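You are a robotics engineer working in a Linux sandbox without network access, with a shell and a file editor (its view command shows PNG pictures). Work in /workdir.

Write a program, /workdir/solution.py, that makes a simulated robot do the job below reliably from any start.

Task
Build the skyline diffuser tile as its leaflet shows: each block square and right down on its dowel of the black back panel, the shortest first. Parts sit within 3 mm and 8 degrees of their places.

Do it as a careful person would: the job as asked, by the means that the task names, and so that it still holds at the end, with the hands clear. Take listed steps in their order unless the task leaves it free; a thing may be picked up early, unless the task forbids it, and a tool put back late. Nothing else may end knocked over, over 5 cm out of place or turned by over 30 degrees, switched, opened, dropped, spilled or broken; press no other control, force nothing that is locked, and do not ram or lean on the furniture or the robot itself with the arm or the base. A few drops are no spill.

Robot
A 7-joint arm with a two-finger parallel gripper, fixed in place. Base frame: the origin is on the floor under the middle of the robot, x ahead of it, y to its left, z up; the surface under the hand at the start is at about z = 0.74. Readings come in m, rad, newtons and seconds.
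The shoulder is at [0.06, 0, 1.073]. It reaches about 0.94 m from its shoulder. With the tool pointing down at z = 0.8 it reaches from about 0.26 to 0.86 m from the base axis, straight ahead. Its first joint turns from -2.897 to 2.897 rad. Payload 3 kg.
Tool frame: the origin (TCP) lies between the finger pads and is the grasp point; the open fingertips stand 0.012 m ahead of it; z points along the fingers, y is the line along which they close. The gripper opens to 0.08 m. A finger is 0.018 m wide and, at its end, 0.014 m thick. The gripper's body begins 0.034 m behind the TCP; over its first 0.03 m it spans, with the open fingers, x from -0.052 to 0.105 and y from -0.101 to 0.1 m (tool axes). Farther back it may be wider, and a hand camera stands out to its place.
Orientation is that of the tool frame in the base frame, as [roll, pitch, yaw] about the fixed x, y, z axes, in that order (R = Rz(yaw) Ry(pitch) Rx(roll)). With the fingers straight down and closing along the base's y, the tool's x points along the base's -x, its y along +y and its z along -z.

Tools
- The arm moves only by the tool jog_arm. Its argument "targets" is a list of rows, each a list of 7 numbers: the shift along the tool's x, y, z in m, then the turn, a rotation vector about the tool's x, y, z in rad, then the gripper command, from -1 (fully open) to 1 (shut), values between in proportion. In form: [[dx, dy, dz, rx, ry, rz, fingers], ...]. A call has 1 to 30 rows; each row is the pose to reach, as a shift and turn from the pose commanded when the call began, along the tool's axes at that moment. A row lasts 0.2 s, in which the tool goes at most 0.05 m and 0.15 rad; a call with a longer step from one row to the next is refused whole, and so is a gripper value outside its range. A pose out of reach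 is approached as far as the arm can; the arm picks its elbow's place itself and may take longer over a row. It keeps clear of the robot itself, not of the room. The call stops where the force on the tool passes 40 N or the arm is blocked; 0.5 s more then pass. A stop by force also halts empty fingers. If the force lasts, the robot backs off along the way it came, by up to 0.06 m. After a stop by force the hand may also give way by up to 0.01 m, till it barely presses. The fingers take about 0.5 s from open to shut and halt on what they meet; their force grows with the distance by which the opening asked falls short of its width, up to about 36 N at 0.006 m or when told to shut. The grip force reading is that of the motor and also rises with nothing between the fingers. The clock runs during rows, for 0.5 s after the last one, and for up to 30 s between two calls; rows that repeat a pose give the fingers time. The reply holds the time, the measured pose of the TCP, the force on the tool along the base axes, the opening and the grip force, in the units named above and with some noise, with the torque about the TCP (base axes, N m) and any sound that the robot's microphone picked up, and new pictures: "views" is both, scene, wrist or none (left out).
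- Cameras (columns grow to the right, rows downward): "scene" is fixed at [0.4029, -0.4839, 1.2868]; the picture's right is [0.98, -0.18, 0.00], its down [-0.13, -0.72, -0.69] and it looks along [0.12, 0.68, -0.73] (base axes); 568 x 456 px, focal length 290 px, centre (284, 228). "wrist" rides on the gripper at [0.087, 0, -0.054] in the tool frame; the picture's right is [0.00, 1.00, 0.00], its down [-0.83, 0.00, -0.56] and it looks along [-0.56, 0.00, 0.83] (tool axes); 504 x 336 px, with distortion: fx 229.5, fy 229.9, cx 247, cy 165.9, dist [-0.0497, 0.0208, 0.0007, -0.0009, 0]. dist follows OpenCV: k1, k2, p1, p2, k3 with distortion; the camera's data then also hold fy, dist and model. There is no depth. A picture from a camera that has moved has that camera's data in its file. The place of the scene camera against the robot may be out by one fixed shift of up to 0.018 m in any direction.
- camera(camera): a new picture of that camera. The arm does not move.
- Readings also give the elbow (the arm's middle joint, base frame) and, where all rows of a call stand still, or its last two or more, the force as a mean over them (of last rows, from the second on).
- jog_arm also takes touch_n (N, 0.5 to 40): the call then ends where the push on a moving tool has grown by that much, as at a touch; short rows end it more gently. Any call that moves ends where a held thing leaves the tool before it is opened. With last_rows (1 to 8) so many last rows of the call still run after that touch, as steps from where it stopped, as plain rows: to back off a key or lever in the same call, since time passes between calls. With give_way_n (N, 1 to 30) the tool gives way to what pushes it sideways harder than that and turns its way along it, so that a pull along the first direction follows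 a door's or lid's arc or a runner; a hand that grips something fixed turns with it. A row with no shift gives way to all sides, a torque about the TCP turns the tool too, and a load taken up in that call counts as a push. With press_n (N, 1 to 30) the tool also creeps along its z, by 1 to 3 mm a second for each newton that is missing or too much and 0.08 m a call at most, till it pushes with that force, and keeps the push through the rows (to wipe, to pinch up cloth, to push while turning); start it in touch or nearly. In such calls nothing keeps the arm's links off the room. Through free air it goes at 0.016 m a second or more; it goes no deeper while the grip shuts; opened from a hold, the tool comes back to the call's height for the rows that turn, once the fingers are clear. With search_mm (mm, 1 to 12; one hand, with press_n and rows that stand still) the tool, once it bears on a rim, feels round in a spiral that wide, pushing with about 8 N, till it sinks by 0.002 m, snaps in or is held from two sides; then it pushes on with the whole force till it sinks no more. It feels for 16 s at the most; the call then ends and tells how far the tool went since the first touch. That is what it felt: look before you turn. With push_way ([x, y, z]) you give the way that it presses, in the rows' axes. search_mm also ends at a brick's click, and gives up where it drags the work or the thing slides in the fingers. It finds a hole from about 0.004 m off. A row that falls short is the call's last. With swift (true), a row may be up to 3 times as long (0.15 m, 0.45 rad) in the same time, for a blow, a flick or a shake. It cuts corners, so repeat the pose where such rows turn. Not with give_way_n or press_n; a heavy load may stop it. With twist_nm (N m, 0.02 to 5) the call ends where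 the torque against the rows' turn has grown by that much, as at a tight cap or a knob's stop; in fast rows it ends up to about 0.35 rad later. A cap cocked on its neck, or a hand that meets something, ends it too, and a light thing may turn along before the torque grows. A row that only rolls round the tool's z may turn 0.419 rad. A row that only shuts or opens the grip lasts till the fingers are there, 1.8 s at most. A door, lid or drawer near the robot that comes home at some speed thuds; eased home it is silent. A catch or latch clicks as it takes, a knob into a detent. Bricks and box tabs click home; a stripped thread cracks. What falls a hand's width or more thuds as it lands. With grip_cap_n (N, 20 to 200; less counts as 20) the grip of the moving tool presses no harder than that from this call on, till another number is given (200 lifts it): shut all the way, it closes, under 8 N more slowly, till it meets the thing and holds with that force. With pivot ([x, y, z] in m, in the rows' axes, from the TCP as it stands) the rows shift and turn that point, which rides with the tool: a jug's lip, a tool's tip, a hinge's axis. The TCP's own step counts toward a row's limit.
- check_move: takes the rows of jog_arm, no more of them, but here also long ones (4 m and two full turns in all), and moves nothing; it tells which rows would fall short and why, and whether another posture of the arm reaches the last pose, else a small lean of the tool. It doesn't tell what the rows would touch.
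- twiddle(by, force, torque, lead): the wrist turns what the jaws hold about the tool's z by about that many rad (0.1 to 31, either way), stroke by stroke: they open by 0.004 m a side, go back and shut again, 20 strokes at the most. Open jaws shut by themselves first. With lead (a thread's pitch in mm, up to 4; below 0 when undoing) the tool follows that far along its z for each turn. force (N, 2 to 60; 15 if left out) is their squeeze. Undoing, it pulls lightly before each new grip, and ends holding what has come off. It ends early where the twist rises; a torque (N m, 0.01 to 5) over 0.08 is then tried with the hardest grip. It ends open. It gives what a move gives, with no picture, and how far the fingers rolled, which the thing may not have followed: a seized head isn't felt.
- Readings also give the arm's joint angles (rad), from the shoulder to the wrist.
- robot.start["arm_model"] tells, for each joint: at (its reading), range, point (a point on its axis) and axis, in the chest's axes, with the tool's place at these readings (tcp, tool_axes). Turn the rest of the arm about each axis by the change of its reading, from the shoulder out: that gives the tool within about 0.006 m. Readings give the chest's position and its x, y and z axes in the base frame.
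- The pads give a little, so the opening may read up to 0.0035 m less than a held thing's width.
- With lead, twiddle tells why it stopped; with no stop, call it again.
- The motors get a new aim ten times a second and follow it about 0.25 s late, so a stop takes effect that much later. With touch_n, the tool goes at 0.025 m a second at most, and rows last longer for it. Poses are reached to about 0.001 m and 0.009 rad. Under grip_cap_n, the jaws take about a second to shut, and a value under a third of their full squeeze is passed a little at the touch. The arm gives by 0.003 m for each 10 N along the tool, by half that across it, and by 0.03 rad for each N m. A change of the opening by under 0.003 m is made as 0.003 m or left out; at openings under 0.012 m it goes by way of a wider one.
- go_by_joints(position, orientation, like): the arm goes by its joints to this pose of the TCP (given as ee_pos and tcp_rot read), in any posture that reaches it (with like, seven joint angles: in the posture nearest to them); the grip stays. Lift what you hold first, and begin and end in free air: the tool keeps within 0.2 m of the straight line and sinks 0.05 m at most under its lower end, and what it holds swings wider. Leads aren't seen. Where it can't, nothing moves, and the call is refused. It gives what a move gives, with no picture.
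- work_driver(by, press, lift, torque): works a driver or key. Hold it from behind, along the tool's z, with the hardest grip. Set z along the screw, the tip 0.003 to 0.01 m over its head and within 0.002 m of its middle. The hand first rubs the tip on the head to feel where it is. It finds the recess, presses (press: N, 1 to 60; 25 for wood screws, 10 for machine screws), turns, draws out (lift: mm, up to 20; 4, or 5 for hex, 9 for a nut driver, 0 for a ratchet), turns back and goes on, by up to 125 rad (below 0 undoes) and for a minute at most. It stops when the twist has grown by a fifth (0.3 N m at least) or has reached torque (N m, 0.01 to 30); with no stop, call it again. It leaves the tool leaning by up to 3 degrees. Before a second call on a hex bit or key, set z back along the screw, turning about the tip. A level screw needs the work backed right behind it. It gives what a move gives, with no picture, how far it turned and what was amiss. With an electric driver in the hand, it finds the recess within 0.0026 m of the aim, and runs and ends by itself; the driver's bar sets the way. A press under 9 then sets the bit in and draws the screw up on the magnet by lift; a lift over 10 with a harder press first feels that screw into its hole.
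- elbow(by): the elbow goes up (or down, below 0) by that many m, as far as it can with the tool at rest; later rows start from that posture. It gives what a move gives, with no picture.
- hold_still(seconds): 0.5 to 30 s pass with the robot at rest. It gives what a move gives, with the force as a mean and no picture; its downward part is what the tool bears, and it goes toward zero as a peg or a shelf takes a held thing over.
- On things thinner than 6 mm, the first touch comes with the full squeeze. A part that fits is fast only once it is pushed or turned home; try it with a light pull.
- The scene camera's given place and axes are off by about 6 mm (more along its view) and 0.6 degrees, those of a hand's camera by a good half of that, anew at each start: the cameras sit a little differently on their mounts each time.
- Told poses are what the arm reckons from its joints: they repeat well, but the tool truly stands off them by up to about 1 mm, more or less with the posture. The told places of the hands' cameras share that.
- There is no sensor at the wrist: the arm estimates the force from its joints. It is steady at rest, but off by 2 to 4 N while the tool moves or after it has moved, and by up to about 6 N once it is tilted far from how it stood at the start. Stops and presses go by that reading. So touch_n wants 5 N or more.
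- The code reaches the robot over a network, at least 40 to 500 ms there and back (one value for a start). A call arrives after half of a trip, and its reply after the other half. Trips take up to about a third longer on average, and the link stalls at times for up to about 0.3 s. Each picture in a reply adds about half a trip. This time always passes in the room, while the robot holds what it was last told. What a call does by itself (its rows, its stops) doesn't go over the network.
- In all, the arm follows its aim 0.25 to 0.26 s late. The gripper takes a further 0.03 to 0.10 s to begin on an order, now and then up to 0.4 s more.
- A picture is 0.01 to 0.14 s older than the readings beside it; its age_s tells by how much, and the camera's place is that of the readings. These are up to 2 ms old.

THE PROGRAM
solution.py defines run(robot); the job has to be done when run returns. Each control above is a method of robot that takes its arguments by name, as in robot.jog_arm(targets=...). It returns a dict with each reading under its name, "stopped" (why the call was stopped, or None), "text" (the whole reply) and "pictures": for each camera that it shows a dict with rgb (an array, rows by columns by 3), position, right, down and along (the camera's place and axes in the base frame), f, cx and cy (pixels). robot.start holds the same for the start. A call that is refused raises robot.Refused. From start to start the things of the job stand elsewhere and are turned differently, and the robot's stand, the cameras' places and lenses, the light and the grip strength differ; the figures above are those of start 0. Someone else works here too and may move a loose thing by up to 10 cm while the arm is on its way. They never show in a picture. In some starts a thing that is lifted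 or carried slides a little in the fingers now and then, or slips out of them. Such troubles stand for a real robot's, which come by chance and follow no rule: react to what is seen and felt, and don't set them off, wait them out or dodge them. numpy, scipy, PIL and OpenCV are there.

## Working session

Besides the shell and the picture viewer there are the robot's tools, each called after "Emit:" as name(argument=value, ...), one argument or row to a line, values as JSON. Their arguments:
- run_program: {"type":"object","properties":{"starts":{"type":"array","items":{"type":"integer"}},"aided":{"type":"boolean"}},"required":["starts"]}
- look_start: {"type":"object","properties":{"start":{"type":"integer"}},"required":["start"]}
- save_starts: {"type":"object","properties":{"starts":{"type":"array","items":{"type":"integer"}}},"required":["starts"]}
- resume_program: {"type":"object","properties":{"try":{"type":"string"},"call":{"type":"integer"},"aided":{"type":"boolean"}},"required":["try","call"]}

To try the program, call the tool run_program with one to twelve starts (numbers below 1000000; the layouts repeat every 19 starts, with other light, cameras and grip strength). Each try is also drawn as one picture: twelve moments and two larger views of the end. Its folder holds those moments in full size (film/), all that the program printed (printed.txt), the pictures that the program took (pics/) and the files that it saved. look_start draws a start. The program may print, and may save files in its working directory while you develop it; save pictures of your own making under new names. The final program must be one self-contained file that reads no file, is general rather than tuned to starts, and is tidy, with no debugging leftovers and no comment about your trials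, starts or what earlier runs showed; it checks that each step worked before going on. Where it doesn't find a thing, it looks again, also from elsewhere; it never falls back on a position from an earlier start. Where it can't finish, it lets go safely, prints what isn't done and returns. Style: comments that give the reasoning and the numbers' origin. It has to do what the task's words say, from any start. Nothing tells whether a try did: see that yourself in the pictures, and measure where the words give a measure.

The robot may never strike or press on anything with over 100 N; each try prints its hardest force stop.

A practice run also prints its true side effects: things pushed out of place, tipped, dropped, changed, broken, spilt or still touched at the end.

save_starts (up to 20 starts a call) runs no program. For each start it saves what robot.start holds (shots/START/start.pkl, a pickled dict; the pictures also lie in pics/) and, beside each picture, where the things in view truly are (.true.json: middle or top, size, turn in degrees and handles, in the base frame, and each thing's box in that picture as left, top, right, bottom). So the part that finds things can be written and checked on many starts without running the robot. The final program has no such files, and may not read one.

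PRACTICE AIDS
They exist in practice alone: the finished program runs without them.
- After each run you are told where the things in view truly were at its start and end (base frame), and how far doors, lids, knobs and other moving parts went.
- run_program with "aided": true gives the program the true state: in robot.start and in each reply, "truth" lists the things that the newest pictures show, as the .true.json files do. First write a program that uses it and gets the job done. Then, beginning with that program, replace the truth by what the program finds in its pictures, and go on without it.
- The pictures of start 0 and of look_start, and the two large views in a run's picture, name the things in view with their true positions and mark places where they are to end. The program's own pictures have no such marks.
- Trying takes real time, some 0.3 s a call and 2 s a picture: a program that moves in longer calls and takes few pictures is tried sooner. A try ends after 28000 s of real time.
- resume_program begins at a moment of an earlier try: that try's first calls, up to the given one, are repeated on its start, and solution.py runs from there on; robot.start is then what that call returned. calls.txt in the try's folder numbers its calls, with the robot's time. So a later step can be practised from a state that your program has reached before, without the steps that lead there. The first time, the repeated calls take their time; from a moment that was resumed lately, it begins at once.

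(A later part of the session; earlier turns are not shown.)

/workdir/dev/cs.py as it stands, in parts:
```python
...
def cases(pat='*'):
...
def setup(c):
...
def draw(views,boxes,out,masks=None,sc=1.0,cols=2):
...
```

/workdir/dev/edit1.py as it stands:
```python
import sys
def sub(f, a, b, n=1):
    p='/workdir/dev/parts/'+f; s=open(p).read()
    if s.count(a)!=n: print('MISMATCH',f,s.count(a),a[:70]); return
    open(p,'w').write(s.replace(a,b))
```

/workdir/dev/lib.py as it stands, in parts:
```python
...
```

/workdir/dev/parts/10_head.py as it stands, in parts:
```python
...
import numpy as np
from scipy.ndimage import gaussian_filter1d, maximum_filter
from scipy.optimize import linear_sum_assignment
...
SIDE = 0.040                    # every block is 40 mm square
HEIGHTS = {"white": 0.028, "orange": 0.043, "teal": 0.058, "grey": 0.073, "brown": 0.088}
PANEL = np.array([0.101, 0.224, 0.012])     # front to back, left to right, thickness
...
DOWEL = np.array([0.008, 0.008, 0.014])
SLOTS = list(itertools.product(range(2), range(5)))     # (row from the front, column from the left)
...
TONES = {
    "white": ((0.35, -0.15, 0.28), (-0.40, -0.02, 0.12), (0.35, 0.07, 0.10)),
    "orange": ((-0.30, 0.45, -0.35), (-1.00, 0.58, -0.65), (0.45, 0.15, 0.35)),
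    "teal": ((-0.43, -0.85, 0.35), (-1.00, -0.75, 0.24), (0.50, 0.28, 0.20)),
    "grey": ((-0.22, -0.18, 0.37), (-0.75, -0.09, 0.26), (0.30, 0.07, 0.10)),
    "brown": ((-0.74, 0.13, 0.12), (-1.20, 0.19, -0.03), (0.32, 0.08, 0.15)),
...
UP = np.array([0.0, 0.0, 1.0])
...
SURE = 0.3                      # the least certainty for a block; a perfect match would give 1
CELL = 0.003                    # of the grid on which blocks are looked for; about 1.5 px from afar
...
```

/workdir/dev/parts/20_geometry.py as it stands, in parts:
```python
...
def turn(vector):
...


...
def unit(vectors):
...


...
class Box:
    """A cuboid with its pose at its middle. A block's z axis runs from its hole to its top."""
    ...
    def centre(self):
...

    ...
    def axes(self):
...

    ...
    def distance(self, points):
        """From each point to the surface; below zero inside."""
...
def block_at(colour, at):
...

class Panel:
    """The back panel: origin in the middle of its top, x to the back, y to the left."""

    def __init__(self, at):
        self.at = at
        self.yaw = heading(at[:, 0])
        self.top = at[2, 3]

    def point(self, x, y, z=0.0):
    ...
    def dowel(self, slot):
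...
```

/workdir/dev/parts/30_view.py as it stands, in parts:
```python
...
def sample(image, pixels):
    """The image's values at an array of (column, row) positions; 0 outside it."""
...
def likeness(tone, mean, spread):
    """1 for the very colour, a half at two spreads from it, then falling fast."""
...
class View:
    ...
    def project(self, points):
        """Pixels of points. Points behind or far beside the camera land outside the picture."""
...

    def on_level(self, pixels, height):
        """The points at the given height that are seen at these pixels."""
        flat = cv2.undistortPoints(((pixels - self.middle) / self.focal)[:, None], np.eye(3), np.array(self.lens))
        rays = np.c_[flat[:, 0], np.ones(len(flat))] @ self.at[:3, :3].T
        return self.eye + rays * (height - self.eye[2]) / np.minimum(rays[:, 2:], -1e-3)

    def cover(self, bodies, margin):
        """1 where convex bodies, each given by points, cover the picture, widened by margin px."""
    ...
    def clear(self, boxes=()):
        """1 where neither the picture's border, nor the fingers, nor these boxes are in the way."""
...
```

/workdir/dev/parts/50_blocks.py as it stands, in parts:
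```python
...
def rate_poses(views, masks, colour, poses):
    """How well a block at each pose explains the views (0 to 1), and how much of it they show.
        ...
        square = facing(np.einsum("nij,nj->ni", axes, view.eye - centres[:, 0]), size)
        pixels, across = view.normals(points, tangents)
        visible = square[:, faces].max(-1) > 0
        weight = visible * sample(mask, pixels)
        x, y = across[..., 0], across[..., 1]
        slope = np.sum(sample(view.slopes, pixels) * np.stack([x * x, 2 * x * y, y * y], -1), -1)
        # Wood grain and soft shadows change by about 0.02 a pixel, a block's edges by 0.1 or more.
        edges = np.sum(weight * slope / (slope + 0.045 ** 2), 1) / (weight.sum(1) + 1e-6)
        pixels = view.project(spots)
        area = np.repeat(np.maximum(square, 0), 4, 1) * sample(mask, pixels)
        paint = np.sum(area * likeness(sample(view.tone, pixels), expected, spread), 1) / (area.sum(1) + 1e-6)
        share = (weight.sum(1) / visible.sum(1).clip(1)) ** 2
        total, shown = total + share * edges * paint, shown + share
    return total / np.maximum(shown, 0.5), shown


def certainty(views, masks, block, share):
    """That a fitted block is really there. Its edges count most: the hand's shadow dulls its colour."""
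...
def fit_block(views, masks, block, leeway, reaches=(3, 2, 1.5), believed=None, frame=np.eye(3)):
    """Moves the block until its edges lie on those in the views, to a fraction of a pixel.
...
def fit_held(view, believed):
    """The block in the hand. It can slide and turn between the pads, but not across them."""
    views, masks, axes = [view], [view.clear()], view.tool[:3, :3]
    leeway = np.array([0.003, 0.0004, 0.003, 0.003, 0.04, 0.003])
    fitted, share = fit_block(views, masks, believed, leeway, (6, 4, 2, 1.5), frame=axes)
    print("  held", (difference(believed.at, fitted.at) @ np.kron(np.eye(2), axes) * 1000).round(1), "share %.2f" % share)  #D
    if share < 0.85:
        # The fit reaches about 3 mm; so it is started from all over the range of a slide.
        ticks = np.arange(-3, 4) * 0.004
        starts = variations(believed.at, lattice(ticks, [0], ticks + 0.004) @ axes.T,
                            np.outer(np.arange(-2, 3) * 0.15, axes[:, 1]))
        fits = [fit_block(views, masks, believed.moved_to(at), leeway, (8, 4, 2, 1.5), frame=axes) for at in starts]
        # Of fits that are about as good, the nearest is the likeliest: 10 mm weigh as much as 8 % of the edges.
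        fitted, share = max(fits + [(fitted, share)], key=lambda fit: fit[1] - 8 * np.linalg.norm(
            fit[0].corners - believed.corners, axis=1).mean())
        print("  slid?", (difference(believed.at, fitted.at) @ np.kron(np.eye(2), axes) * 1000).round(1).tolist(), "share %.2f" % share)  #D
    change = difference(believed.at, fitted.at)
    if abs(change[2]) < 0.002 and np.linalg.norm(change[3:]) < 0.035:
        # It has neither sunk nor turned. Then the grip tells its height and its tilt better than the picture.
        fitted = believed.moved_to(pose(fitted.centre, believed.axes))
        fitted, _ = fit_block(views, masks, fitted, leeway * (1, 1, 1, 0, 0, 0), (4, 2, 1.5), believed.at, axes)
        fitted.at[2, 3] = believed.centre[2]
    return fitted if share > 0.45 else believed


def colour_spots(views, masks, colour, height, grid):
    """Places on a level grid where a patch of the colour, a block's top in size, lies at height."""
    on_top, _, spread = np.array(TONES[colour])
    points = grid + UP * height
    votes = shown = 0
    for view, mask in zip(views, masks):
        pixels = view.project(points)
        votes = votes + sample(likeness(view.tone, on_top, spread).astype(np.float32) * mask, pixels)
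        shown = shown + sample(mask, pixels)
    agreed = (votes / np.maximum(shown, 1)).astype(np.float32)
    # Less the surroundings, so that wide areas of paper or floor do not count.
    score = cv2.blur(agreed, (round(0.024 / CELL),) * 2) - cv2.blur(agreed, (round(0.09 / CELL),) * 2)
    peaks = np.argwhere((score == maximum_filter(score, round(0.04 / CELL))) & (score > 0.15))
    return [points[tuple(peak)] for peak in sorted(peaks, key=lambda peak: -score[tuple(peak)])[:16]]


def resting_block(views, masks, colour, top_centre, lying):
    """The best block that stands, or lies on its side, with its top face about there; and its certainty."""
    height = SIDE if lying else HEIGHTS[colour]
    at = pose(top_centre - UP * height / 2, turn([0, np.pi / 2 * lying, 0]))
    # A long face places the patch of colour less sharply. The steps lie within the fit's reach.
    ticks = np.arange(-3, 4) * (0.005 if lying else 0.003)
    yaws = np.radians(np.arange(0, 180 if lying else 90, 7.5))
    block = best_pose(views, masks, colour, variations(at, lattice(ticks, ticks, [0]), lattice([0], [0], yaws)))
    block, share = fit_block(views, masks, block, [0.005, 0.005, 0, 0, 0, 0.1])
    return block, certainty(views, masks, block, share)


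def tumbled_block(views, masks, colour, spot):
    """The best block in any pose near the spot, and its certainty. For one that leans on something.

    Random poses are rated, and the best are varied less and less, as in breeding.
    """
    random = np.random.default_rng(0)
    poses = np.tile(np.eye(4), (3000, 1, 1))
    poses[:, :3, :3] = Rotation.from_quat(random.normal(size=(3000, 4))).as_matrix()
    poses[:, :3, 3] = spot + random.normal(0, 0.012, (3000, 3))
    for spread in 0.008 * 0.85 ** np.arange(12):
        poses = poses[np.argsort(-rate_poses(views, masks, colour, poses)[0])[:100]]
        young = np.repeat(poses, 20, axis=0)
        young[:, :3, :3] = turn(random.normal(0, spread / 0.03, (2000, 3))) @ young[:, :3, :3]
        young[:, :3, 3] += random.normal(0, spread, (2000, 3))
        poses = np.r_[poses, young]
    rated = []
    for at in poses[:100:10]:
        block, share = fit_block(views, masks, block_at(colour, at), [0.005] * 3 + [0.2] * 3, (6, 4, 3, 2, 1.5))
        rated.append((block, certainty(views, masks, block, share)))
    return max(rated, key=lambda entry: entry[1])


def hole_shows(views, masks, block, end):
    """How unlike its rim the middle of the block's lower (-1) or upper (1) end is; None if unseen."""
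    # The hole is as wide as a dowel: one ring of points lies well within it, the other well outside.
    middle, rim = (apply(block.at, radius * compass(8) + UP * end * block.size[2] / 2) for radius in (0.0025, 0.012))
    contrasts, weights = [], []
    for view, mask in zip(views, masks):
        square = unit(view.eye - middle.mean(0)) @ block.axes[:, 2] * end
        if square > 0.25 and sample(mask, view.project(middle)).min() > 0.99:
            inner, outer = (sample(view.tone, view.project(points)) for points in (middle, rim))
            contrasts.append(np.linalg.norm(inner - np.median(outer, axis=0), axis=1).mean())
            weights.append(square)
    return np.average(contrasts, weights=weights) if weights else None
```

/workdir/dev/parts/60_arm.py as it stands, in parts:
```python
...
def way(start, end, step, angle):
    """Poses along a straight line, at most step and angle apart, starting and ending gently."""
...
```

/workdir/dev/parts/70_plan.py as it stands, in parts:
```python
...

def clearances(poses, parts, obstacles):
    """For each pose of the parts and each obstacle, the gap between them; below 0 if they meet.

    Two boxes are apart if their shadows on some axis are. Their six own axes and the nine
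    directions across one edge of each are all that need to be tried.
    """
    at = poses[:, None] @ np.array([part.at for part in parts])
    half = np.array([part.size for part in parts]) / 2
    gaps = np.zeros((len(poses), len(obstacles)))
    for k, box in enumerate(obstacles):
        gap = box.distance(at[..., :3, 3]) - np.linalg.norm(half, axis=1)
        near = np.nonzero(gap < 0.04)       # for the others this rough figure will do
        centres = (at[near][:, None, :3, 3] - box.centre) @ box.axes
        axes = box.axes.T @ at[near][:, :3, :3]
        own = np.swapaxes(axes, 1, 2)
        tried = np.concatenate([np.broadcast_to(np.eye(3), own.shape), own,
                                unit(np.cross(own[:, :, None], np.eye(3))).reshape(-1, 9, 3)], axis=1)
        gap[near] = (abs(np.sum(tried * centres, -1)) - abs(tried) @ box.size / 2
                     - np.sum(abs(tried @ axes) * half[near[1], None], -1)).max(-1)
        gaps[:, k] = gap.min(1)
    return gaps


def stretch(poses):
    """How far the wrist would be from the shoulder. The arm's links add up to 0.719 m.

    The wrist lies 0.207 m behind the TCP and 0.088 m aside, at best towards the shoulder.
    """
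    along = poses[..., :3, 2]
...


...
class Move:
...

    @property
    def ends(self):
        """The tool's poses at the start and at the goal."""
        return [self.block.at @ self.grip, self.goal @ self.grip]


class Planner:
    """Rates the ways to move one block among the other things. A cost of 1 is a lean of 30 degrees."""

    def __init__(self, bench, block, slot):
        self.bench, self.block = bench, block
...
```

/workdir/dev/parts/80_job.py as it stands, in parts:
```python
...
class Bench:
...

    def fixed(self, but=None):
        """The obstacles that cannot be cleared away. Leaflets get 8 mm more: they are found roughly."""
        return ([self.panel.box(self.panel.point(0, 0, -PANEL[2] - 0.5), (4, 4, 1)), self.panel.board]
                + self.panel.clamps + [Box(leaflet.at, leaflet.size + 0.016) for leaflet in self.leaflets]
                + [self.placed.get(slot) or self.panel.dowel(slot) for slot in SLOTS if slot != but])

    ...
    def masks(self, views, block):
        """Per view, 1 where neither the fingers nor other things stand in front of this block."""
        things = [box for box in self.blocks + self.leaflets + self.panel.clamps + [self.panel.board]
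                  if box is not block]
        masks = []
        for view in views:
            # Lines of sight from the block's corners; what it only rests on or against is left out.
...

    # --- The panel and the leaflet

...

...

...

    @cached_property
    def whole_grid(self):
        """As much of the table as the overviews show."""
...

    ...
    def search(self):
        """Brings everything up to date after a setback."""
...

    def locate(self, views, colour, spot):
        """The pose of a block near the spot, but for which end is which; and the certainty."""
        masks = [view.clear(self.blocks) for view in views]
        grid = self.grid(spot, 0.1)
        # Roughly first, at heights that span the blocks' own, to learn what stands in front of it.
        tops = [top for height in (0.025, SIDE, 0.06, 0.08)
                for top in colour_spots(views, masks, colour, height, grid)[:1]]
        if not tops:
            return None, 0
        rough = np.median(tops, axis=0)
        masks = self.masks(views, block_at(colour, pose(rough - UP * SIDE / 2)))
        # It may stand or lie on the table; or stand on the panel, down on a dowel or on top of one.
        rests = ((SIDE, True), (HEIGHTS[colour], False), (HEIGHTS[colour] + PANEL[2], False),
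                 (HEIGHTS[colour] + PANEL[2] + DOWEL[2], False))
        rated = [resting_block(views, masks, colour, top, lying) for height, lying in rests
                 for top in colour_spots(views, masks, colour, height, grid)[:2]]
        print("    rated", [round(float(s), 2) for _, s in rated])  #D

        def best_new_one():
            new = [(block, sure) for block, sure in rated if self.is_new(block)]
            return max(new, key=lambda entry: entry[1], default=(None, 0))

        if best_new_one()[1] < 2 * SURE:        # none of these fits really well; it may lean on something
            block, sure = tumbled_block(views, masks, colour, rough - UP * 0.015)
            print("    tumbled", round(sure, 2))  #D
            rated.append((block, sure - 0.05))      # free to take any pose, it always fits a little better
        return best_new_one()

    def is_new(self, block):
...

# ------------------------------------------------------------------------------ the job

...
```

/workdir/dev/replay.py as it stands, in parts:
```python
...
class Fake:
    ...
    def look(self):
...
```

```bash
cd /workdir/dev; cp -r parts parts_v2; python3 - <<'E'
import re
# move clearances into the geometry part
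p='parts/70_plan.py'; s=open(p).read()
a=s.index('def clearances('); b=s.index('def stretch(')
cl=s[a:b]; open(p,'w').write(s[:a]+s[b:])
p='parts/20_geometry.py'; s=open(p).read()
s=s.replace('class Panel:',cl+'class Panel:'); open(p,'w').write(s)
E
cat > e.py <<'E'
from edit1 import sub
import re
f='30_view.py'
sub(f,'''    def on_level(self, pixels, height):
        """The points at the given height that are seen at these pixels."""
        flat = cv2.undistortPoints(((pixels - self.middle) / self.focal)[:, None], np.eye(3), np.array(self.lens))
        rays = np.c_[flat[:, 0], np.ones(len(flat))] @ self.at[:3, :3].T
        return''','''    def rays(self, pixels):
        """The directions in which these pixels look."""
        flat = cv2.undistortPoints(((pixels - self.middle) / self.focal)[:, None], np.eye(3), np.array(self.lens))
        return unit(np.c_[flat[:, 0], np.ones(len(flat))]) @ self.at[:3, :3].T

    def on_level(self, pixels, height):
        """The points at the given height that are seen at these pixels."""
        rays = self.rays(pixels)
        return''')
sub(f,'''    @cached_property
    def tone(self):''','''    def screen(self, boxes=(), blind=()):
        """How far each pixel sees before it meets one of the boxes; 0 where it is not clear of the blind ones."""
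        depth = np.full(self.rgb.shape[:2], 9, np.float32)
        for box in boxes:
            pixels = cv2.findNonZero(self.cover([box.corners], 0))
            if pixels is not None:
                columns, rows = pixels.reshape(-1, 2).T
                eye, rays = (self.eye - box.centre) @ box.axes, self.rays(np.c_[columns, rows]) @ box.axes + 1e-12
                # A ray enters a box when it has passed the nearer face of all three pairs.
                entry = ((-np.sign(rays) * box.size / 2 - eye) / rays).max(1)
                depth[rows, columns] = np.minimum(depth[rows, columns], entry)
        # What rests on a box is not hidden by it. What lies well behind one is, for 4 px round it too;
        # over those 4 px a face seen at a slant of 60 degrees comes 4.5 % nearer.
        return np.minimum(depth + 0.002, 1.045 * cv2.erode(depth, np.ones((9, 9)))) * self.clear(blind)

    def sees(self, screen, points):
        """Whether the points lie in the picture and in front of the screen."""
        return np.linalg.norm(points - self.eye, axis=-1) < sample(screen, self.project(points))

    @cached_property
    def tone(self):''')

f='50_blocks.py'
p='/workdir/dev/parts/'+f; s=open(p).read()
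s=re.sub(r'\bmasks\b','screens',s); s=re.sub(r'\bmask\b','screen',s); open(p,'w').write(s)
sub(f,'''    visible faces. screens: per view, 1 where nothing is in the way.''','''    visible faces. screens: per view, the other things that may hide it.''')
sub(f,'''        weight = visible * sample(screen, pixels)
''','''        weight = visible * view.sees(screen, points)
''')
sub(f,'''        pixels = view.project(spots)
        area = np.repeat(np.maximum(square, 0), 4, 1) * sample(screen, pixels)
        paint = np.sum(area * likeness(sample(view.tone, pixels), expected, spread), 1) / (area.sum(1) + 1e-6)
''','''        area = np.repeat(np.maximum(square, 0), 4, 1) * view.sees(screen, spots)
        alike = likeness(sample(view.tone, view.project(spots)), expected, spread)
        paint = np.sum(area * alike, 1) / (area.sum(1) + 1e-6)
''')
sub(f,'''            usable &= sample(screen, view.project(points)) > 0.99
''','''            usable &= view.sees(screen, points)
''')
sub(f,'''[view], [view.clear()], view.tool''','''[view], [view.screen()], view.tool''')
s=open(p).read()
a=s.index('def colour_spots('); b=s.index('def resting_block(')
s=s[:a]+'''def colour_votes(views, screens, tone, spread, points):
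    """For each point, the share of the views that show the tone there, of those that see the point."""
    votes = shown = 0
    for view, screen in zip(views, screens):
        seen = view.sees(screen, points)
        votes = votes + seen * likeness(sample(view.tone, view.project(points)), tone, spread)
        shown = shown + seen
    return (votes / np.maximum(shown, 1)).astype(np.float32)


def colour_spots(views, screens, colour, height, grid):
    """Places on a level grid where a patch of the colour, a block's top in size, lies at height."""
    on_top, _, spread = np.array(TONES[colour])
    points = grid + UP * height
    agreed = colour_votes(views, screens, on_top, spread, points)
    # Less the surroundings, so that wide areas of paper or floor do not count.
    score = cv2.blur(agreed, (round(0.024 / CELL),) * 2) - cv2.blur(agreed, (round(0.09 / CELL),) * 2)
    peaks = np.argwhere((score == maximum_filter(score, round(0.04 / CELL))) & (score > 0.15))
    return [points[tuple(peak)] for peak in sorted(peaks, key=lambda peak: -score[tuple(peak)])[:16]]


'''+s[b:]
a=s.index('def tumbled_block('); b=s.index('def hole_shows(')
s=s[:a]+'''def tumbled_blocks(views, screens, colour, grid, solids):
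    """The best blocks in any pose over the grid, with their certainties. For one that leans on something.

    Random poses are drawn where all the views show the colour. The best, of those that keep out of
    the solids, are varied less and less, as in breeding.
    """
    on_top, on_side, spread = np.array(TONES[colour])
    points = grid[::2, ::2, None] + np.outer(np.arange(0, 0.14, 2 * CELL), UP)      # up to one on top of the tile
    agreed = colour_votes(views, screens, (on_top + on_side) / 2, spread + abs(on_top - on_side) / 4, points)
    odds = np.maximum(uniform_filter(agreed ** 2, 4).astype(float).ravel(), 1e-6) ** 4
    random = np.random.default_rng(0)
    poses = np.tile(np.eye(4), (4000, 1, 1))
    poses[:, :3, :3] = Rotation.from_quat(random.normal(size=(4000, 4))).as_matrix()
    poses[:, :3, 3] = random.choice(points.reshape(-1, 3), 4000, p=odds / odds.sum())
    for scatter in 0.008 * 0.85 ** np.arange(12):
        overlap = -clearances(poses, [block_at(colour, np.eye(4))], solids).min(1)
        rating = rate_poses(views, screens, colour, poses)[0] / (1 + (np.maximum(overlap, 0) / 0.008) ** 2)
        poses = poses[np.argsort(-rating)[:100]]
        young = np.repeat(poses, 20, axis=0)
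        young[:, :3, :3] = turn(random.normal(0, scatter / 0.03, (2000, 3))) @ young[:, :3, :3]
        young[:, :3, 3] += random.normal(0, scatter, (2000, 3))
        poses = np.r_[poses, young]
    fits = [fit_block(views, screens, block_at(colour, at), [0.005] * 3 + [0.2] * 3, (6, 4, 3, 2, 1.5))
            for at in poses[:100:10]]
    return [(block, certainty(views, screens, block, share)) for block, share in fits]


'''+s[b:]
open(p,'w').write(s)
sub(f,'''sample(screen, view.project(middle)).min() > 0.99:''','''view.sees(screen, middle).all():''')
sub('10_head.py','gaussian_filter1d, maximum_filter','gaussian_filter1d, maximum_filter, uniform_filter')

f='80_job.py'
p='/workdir/dev/parts/'+f; s=open(p).read()
s=re.sub(r'\bmasks\b','screens',s)
a=s.index('    def screens(self'); b=s.index('    # --- The panel and the leaflet')
s=s[:a]+'''    def screens(self, views, but=None, blind=()):
        """Per view, the known things, which may hide a block."""
        things = [box for box in self.blocks + self.leaflets + self.panel.clamps + [self.panel.board]
                  if box is not but]
        return [view.screen(things, blind) for view in views]

    def screens_for_new(self, views, colour):
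        """The same for a block that is not known yet: known things of its colour would be taken for it."""
        alike = [block for block in self.blocks if block.colour == colour]
        return self.screens(views, blind=alike + self.panel.clamps * (colour in ("white", "grey")))

'''+s[b:]
a=s.index('    def locate(self'); b=s.index('# ------------------------------------------------------------------------------ the job')
s=s[:a]+'''    def locate(self, views, colour, spot):
        """The pose of a block near the spot, but for which end is which; and the certainty."""
        screens, for_new = self.screens(views), self.screens_for_new(views, colour)
        grid = self.grid(spot, 0.1)
        # It may stand or lie on the table; or stand on the panel, down on a dowel or on top of one.
        rests = ((SIDE, True), (HEIGHTS[colour], False), (HEIGHTS[colour] + PANEL[2], False),
                 (HEIGHTS[colour] + PANEL[2] + DOWEL[2], False))
        rated = [resting_block(views, screens, colour, top, lying) for height, lying in rests
                 for top in colour_spots(views, for_new, colour, height, grid)[:2]]
        print("    rated", [round(float(s), 2) for _, s in rated])  #D

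        def best_possible():
            possible = [(block, sure) for block, sure in rated if self.is_possible(block)]
            return max(possible, key=lambda entry: entry[1], default=(None, 0))

        if best_possible()[1] < 2 * SURE:       # none of these fits really well; it may lean on something
            # Free to take any pose, these always fit a little better.
            rated += [(block, sure - 0.05) for block, sure in tumbled_blocks(views, for_new, colour, grid, self.solids)]
            print("    tumbled", round(max(s for _, s in rated[-10:]), 2))  #D
        return best_possible()

    def is_possible(self, block):
        """Whether a block can rest there: it touches something, but is not inside anything."""
        gaps = clearances(np.eye(4)[None], [block], self.solids + [self.panel.dowel(slot) for slot in SLOTS])[0]
        return gaps[:-len(SLOTS)].min() > -0.008 and gaps.min() < 0.005


'''+s[b:]
open(p,'w').write(s)
sub(f,'''    def fixed(self, but=None):
        """The obstacles that cannot be cleared away. Leaflets get 8 mm more: they are found roughly."""
        return ([self.panel.box(self.panel.point(0, 0, -PANEL[2] - 0.5), (4, 4, 1)), self.panel.board]
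                + self.panel.clamps + [Box(leaflet.at, leaflet.size + 0.016) for leaflet in self.leaflets]
''','''    @property
    def things(self):
        """All that is known to be on the table, but for the dowels."""
        return self.blocks + self.leaflets + self.panel.clamps + [self.panel.board]

    def fixed(self, but=None):
        """The obstacles that cannot be cleared away. Leaflets get 8 mm more: they are found roughly."""
        return ([self.panel.table, self.panel.board] + self.panel.clamps
                + [Box(leaflet.at, leaflet.size + 0.016) for leaflet in self.leaflets]
''')
sub(f,'''        things = [box for box in self.blocks + self.leaflets + self.panel.clamps + [self.panel.board]
                  if box is not but]
        return [view.screen(things, blind) for view in views]
''','''        return [view.screen([box for box in self.things if box is not but], blind) for view in views]
''')
sub(f,'''            rated += [(block, sure - 0.05) for block, sure in tumbled_blocks(views, for_new, colour, grid, self.solids)]
''','''            rated += [(block, sure - 0.05) for block, sure in
                      tumbled_blocks(views, for_new, colour, grid, self.things + [self.panel.table])]
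''')
sub(f,'''        gaps = clearances(np.eye(4)[None], [block], self.solids + [self.panel.dowel(slot) for slot in SLOTS])[0]
        return gaps[:-len(SLOTS)].min() > -0.008 and gaps.min() < 0.005
''','''        solids, dowels = (clearances(np.eye(4)[None], [block], boxes).min()
                          for boxes in (self.things + [self.panel.table], [self.panel.dowel(s) for s in SLOTS]))
        # A neighbour may have been shoved by a few mm since it was measured; a dowel may be in the hole.
        return solids > -0.008 and min(solids, dowels) < 0.005
''')
sub('20_geometry.py','''    @property
    def clamps(self):''','''    @property
    def table(self):
        return self.box(self.point(0, 0, -PANEL[2] - 0.5), (4, 4, 1))

    @property
    def clamps(self):''')
sub(f,'''        screens = [view.clear(self.blocks) for view in views]
        rated = [resting_block(views, screens, colour, spot, lying=False) for colour in filter(self.missing, HEIGHTS)
                 for spot in colour_spots(views, screens, colour, HEIGHTS[colour], self.whole_grid)
                 if min(box.distance(spot) for box in self.leaflets + self.panel.clamps) > 0.01]
''','''        rated = []
        for colour in filter(self.missing, HEIGHTS):
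            screens = self.screens_for_new(views, colour)
            rated += [resting_block(views, screens, colour, spot, lying=False)
                      for spot in colour_spots(views, screens, colour, HEIGHTS[colour], self.whole_grid)
                      if min(box.distance(spot) for box in self.leaflets + self.panel.clamps) > 0.01]
''')
sub(f,'''            screens = [view.clear(self.blocks + self.panel.clamps) for view in views]
''','''            screens = self.screens_for_new(views, colour)
''')
sub(f,'''        screens = self.screens(views, block)
        lower, upper''','''        screens = self.screens(views)
        lower, upper''')
E
python3 e.py; export OMP_NUM_THREADS=1 OPENBLAS_NUM_THREADS=1; cat > t31.py <<'E'
from cs import *
C=cases(); part=int(sys.argv[1]); N=int(sys.argv[2])
for k,c in list(enumerate(C))[part::N]:
    b,views=setup(c); t=time.time()
    with contextlib.redirect_stdout(io.StringIO()): blk,s=b.locate(views,c['colour'],c['spot'])
    old=Box(*c['found']) if c['found'] else None
    d=(np.linalg.norm(old.centre-blk.centre)*1000, np.degrees(np.arccos(min(1,abs(old.axes[:,2]@blk.axes[:,2]))))) if old and blk else (-1,-1)
    kind='same' if c['sure']>=SURE and s>=SURE and d[0]<2.5 and d[1]<3 else 'none' if c['sure']<SURE and s<SURE else 'DIFF'
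    print(kind,k,c['run'][-4:],c['call'],c['colour'],c['spot'],len(views),'old %.2f new %.2f d %.1f %.0f'%(c['sure'],s,*d),blk.centre if blk else None,'%.1f'%(time.time()-t),flush=True)
E
(python3 t31.py 0 2 > /tmp/a0 & python3 t31.py 1 2 > /tmp/a1; wait); cat /tmp/a0 /tmp/a1 | grep DIFF; cat /tmp/a0 /tmp/a1 | python3 -c "
import sys,re,numpy as np
R={'same':[],'none':[]}
for l in sys.stdin:
    if l[:4] in R: R[l[:4]].append([float(x) for x in re.search(r'old (\S+) new (\S+) d (\S+)',l).groups()])
for k,v in R.items(): v=np.array(v); print(k,len(v),np.percentile(v,[0,10,50,90,100],axis=0).round(2).T.tolist())"
```

```text
DIFF 16 1007 363 grey [0.662 0.139 0.76 ] 4 old 0.52 new 0.29 d 96.3 83 [0.669 0.049 0.76 ] 2.9
DIFF 28 1008 475 orange [0.509 0.011 0.76 ] 4 old 0.13 new 0.43 d 8.7 0 [0.519 0.026 0.774] 2.6
DIFF 34 1008 602 white [ 0.749 -0.001  0.76 ] 4 old 0.43 new 0.03 d 98.6 41 [ 0.773 -0.037  0.844] 2.9
DIFF 36 1008 646 orange [0.521 0.023 0.762] 4 old 0.21 new 0.48 d 0.6 0 [0.518 0.026 0.773] 2.8
DIFF 42 1008 778 orange [0.521 0.024 0.762] 4 old 0.21 new 0.46 d 0.6 0 [0.518 0.026 0.773] 3.0
DIFF 98 1014 618 brown [0.347 0.589 0.76 ] 4 old 0.24 new 0.50 d 33.9 90 [0.309 0.579 0.785] 3.3
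DIFF 57 1008 1119 orange [0.523 0.031 0.762] 4 old 0.51 new 0.63 d 2.6 77 [0.519 0.026 0.773] 0.5
DIFF 107 1014 764 brown [0.344 0.589 0.76 ] 4 old 0.05 new 0.52 d 61.8 90 [0.309 0.578 0.785] 3.4
DIFF 115 1014 897 brown [0.347 0.589 0.76 ] 4 old 0.19 new 0.53 d 33.7 90 [0.309 0.579 0.785] 3.3
DIFF 123 1014 1033 brown [0.344 0.586 0.76 ] 4 old 0.22 new 0.52 d 34.0 89 [0.309 0.579 0.785] 3.4
same 66 [[0.34, 0.5, 0.64, 0.78, 0.91], [0.34, 0.51, 0.64, 0.78, 0.91], [0.0, 0.0, 0.0, 0.0, 0.2]]
none 57 [[0.0, 0.02, 0.07, 0.22, 0.29], [-0.01, 0.0, 0.03, 0.12, 0.22], [-1.0, -1.0, 40.6, 183.66, 233.4]]
```

```bash
cd /workdir/dev; export OMP_NUM_THREADS=1 OPENBLAS_NUM_THREADS=1; cat > t32.py <<'E'
from cs import *
c=cases()[int(sys.argv[1])]; b,views=setup(c)
blk,s=b.locate(views,c['colour'],c['spot']); old=Box(*c['found'])
sc=b.screens(views); fn=b.screens_for_new(views,c['colour'])
f,share=fit_block(views,sc,old,[0.005]*3+[0.2]*3)
print('old pose now',certainty(views,sc,f,share),share,b.is_possible(old),rate_poses(views,fn,c['colour'],old.at[None]),rate_poses(views,fn,c['colour'],blk.at[None]),[(x.colour,x.centre) for x in b.loose])
draw(views,[(blk,(0,0,255)),(old,(0,255,0))],'/tmp/m.png',[x>0 for x in fn],1.1)
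E
python3 t32.py 16
```

```text
    rated [0.15, 0.29, 0.01, 0.01, 0.01, 0.01, 0.02, 0.02]
    tumbled 0.05
old pose now 0.5695860936128596 0.9296482412060302 True (array([0.411]), array([3.2])) (array([0.188]), array([0.218])) [('brown', array([ 0.825, -0.145,  0.784]))]
```

View /tmp/m.png

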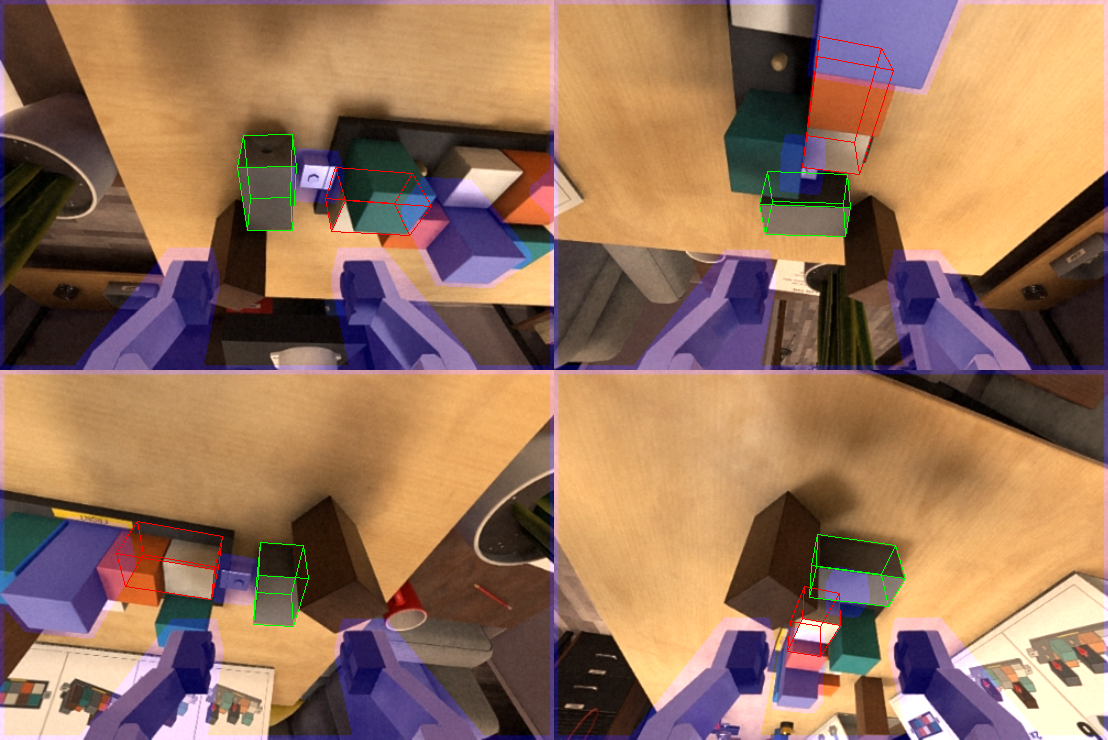

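```bash
cd /workdir/dev; cat > e.py <<'E'
from edit1 import sub
sub('20_geometry.py','''        tried = np.concatenate([np.broadcast_to(np.eye(3), own.shape), own,
                                unit(np.cross(own[:, :, None], np.eye(3))).reshape(-1, 9, 3)], axis=1)
''','''        across = unit(np.cross(own[:, :, None], np.eye(3)) + 1e-8)      # for parallel edges any direction will do
        tried = np.concatenate([np.broadcast_to(np.eye(3), own.shape), own, across.reshape(-1, 9, 3)], axis=1)
''')
f='50_blocks.py'
sub(f,'''def colour_votes(views, screens, tone, spread, points):
    """For each point, the share of the views that show the tone there, of those that see the point."""''',
'''def colour_votes(views, screens, tone, spread, points, quorum):
    """For each point, the share of the views that show the tone there, of those that see it or the quorum."""''')
sub(f,'np.maximum(shown, 1)).astype','np.maximum(shown, quorum)).astype')
sub(f,'on_top, spread, points)','on_top, spread, points, 1)')
sub(f,'''    agreed = colour_votes(views, screens, (on_top + on_side) / 2, spread + abs(on_top - on_side) / 4, points)
''','''    tone, spread = (on_top + on_side) / 2, spread + abs(on_top - on_side) / 4      # for faces at any slant
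    agreed = colour_votes(views, screens, tone, spread, points, 0.75 * len(views))
''')
E
python3 e.py; export OMP_NUM_THREADS=1 OPENBLAS_NUM_THREADS=1; cat > t33.py <<'E'
from cs import *
C=cases(); part=int(sys.argv[1]); N=int(sys.argv[2])
for k,c in list(enumerate(C))[part::N]:
    if c['sure']<SURE or k==34: continue
    b,views=setup(c); old=Box(*c['found']); fn=b.screens_for_new(views,c['colour'])
    r=tumbled_blocks(views,fn,c['colour'],b.grid(c['spot'],0.1),b.things+[b.panel.table])
    blk,s=max(r,key=lambda e:e[1]); d=(np.linalg.norm(old.centre-blk.centre)*1000, np.degrees(np.arccos(min(1,abs(old.axes[:,2]@blk.axes[:,2])))))
    print('ok' if d[0]<2.5 and d[1]<4 and b.is_possible(blk) else 'BAD',k,c['run'][-4:],c['colour'],len(views),'old %.2f new %.2f d %.1f %.0f'%(c['sure'],s,*d),b.is_possible(blk),flush=True)
E
(python3 t33.py 0 2 > /tmp/a0 & python3 t33.py 1 2 > /tmp/a1; wait); cat /tmp/a0 /tmp/a1 | grep BAD;  cat /tmp/a0 /tmp/a1 | grep -c ok
```

```text
BAD 4 rt41 brown 4 old 0.57 new 0.05 d 31.0 58 False
BAD 14 1007 grey 4 old 0.50 new 0.07 d 150.8 34 False
BAD 18 1007 brown 4 old 0.45 new 0.04 d 126.0 61 False
BAD 54 1008 grey 4 old 0.66 new 0.10 d 129.5 28 False
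BAD 74 1013 grey 4 old 0.63 new 0.09 d 162.8 15 False
BAD 78 1013 grey 4 old 0.73 new 0.08 d 138.8 24 False
BAD 84 1013 grey 4 old 0.65 new 0.09 d 158.9 89 False
BAD 19 1007 brown 4 old 0.66 new 0.04 d 66.0 30 False
BAD 21 1008 grey 4 old 0.58 new 0.10 d 133.4 16 False
BAD 53 1008 grey 4 old 0.52 new 0.16 d 151.8 19 False
BAD 57 1008 orange 4 old 0.51 new 0.57 d 2.7 77 True
57
```

```bash
cd /workdir/dev; export OMP_NUM_THREADS=1 OPENBLAS_NUM_THREADS=1; cat > t34.py <<'E'
from cs import *
C=cases()
for k in (4,14,18,54,74,78,84,19,21,53,16,98):
    c=C[k]; b,views=setup(c); old=Box(*c['found']); colour=c['colour']; fn=b.screens_for_new(views,colour); grid=b.grid(c['spot'],0.1)
    if k==98: old.at[:3,3]=(0.309,0.579,0.785)
    on_top, on_side, spread = np.array(TONES[colour])
    points = grid[::2, ::2, None] + np.outer(np.arange(0, 0.14, 2 * CELL), UP)
    tone, spread = (on_top + on_side) / 2, spread + abs(on_top - on_side) / 4
    ag=colour_votes(views, fn, tone, spread, points, 0.75 * len(views)); u=uniform_filter(ag**2,4); P=points.reshape(-1,3)
    odds=np.maximum(u.ravel(),1e-6)**4; near=np.linalg.norm(P-old.centre,axis=1)<0.015
    print(k,colour,'peak',P[np.argmax(u)]-old.centre,'%.2f true %.2f frac %.3f'%(u.max(),u.ravel()[near].max(),odds[near].sum()/odds.sum()),'rate %.2f'%rate_poses(views,fn,colour,old.at[None])[0][0],[sample(v.tone,v.project(old.centre[None]))[0].round(2).tolist() for v in views][:2])
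E
python3 t34.py | sed -E 's/(\.[0-9][0-9])[0-9]+/\1/g'
```

```text
4 brown peak [0.00 0.00 0.04] 0.79 true 0.09 frac 0.00 rate 0.48 [[-1.63, 0.28, -0.25], [-1.88, 0.34, -0.25]]
14 grey peak [0.00 0.00 0.03] 0.85 true 0.20 frac 0.00 rate 0.45 [[-1.13, 0.00, 0.18], [-1.5, -0.07, 0.28]]
18 brown peak [0.00 0.00 0.04] 0.67 true 0.34 frac 0.00 rate 0.54 [[-1.78, 0.30, -0.23], [-1.94, 0.30, -0.14]]
54 grey peak [0.00 0.00 0.03] 0.83 true 0.30 frac 0.00 rate 0.58 [[-1.14, 0.00, 0.14], [-1.47, 0.05, 0.03]]
74 grey peak [0.00 0.00 0.03] 0.88 true 0.29 frac 0.00 rate 0.58 [[-1.19, -0.02, 0.20], [-1.03, -0.07, 0.23]]
78 grey peak [0.00 0.00 0.03] 0.88 true 0.33 frac 0.00 rate 0.62 [[-1.07, -0.0, 0.15], [-1.36, 0.07, 0.20]]
84 grey peak [0.00 0.00 0.02] 0.94 true 0.82 frac 0.09 rate 0.51 [[-1.03, -0.05, 0.20], [-0.55, -0.14, 0.34]]
19 brown peak [0.00 0.00 0.04] 0.75 true 0.07 frac 0.00 rate 0.50 [[-1.83, 0.34, -0.33], [-1.77, 0.37, -0.28]]
21 grey peak [0.00 0.01 0.02] 0.92 true 0.77 frac 0.07 rate 0.42 [[-0.68, -0.10, 0.34], [-0.79, -0.11, 0.31]]
53 grey peak [0.00 0.00 0.03] 0.92 true 0.36 frac 0.00 rate 0.51 [[-1.11, 0.00, 0.11], [-1.11, -0.01, 0.10]]
16 grey peak [-0.00  0.00  0.02] 0.96 true 0.79 frac 0.05 rate 0.41 [[-0.55, -0.17, 0.37], [-1.69, -0.09, 0.20]]
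98 brown peak [ 0.01  -0.00  0.02] 0.83 true 0.78 frac 0.06 rate 0.06 [[-1.69, 0.28, -0.07], [-1.39, 0.18, 0.14]]
```

```bash
cd /workdir/dev; cat > e.py <<'E'
from edit1 import sub
f='50_blocks.py'
sub(f,'''    poses[:, :3, 3] = random.choice(points.reshape(-1, 3), 4000, p=odds / odds.sum())
''','''    poses[:, :3, 3] = random.choice(points.reshape(-1, 3), 4000, p=odds / odds.sum())
    poses[:, 2, 3] -= random.uniform(0, HEIGHTS[colour] / 2, 4000)      # the colour shows best on top
''')
sub(f,'''        rating = rate_poses(views, screens, colour, poses)[0] / (1 + (np.maximum(overlap, 0) / 0.008) ** 2)
        poses = poses[np.argsort(-rating)[:100]]
''','''        rating, shown = rate_poses(views, screens, colour, poses)
        poses = poses[np.argsort(-rating * shown / (1 + (np.maximum(overlap, 0) / 0.008) ** 2))[:100]]
''')
sub(f,'''    Random poses are drawn where all the views show the colour. The best, of those that keep out of
    the solids, are varied less and less, as in breeding.
''','''    Random poses are drawn where all the views show the colour. Those that explain the most, and
    keep out of the solids, are varied less and less, as in breeding.
''')
E
python3 e.py; export OMP_NUM_THREADS=1 OPENBLAS_NUM_THREADS=1; (python3 t33.py 0 2 > /tmp/a0 & python3 t33.py 1 2 > /tmp/a1; wait); cat /tmp/a0 /tmp/a1 | grep BAD;  cat /tmp/a0 /tmp/a1 | grep -c ok
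(python3 t31.py 0 2 > /tmp/a0 & python3 t31.py 1 2 > /tmp/a1; wait); cat /tmp/a0 /tmp/a1 | grep DIFF; cat > sum31.py <<'E'
import sys,re,numpy as np
R={'same':[],'none':[]}
for l in sys.stdin:
    if l[:4] in R: R[l[:4]].append([float(x) for x in re.search(r'old (\S+) new (\S+) d (\S+)',l).groups()])
for k,v in R.items(): v=np.array(v); print(k,len(v),np.percentile(v,[0,10,50,90,100],axis=0).round(2).T.tolist())
E
cat /tmp/a0 /tmp/a1 | python3 sum31.py
```

```text
BAD 126 1018 orange 4 old 0.76 new 0.38 d 2.0 89 True
BAD 57 1008 orange 4 old 0.51 new 0.57 d 2.7 77 True
66
DIFF 28 1008 475 orange [0.509 0.011 0.76 ] 4 old 0.13 new 0.43 d 8.7 0 [0.519 0.026 0.774] 2.9
DIFF 34 1008 602 white [ 0.749 -0.001  0.76 ] 4 old 0.43 new -0.00 d 130.8 56 [0.77  0.092 0.832] 3.1
DIFF 36 1008 646 orange [0.521 0.023 0.762] 4 old 0.21 new 0.48 d 0.6 0 [0.518 0.026 0.773] 2.9
DIFF 42 1008 778 orange [0.521 0.024 0.762] 4 old 0.21 new 0.46 d 0.6 0 [0.518 0.026 0.773] 2.8
DIFF 98 1014 618 brown [0.347 0.589 0.76 ] 4 old 0.24 new 0.50 d 33.9 90 [0.309 0.579 0.785] 3.4
DIFF 57 1008 1119 orange [0.523 0.031 0.762] 4 old 0.51 new 0.63 d 2.6 77 [0.519 0.026 0.773] 0.5
DIFF 107 1014 764 brown [0.344 0.589 0.76 ] 4 old 0.05 new 0.52 d 61.8 90 [0.309 0.578 0.785] 3.5
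DIFF 115 1014 897 brown [0.347 0.589 0.76 ] 4 old 0.19 new 0.53 d 33.7 90 [0.309 0.579 0.785] 3.6
DIFF 123 1014 1033 brown [0.344 0.586 0.76 ] 4 old 0.22 new 0.52 d 34.0 89 [0.309 0.579 0.785] 3.3
same 67 [[0.34, 0.5, 0.64, 0.78, 0.91], [0.34, 0.5, 0.64, 0.78, 0.91], [0.0, 0.0, 0.0, 0.0, 0.2]]
none 57 [[0.0, 0.02, 0.07, 0.22, 0.29], [-0.03, 0.0, 0.03, 0.08, 0.18], [-1.0, -1.0, 64.1, 149.48, 228.0]]
```

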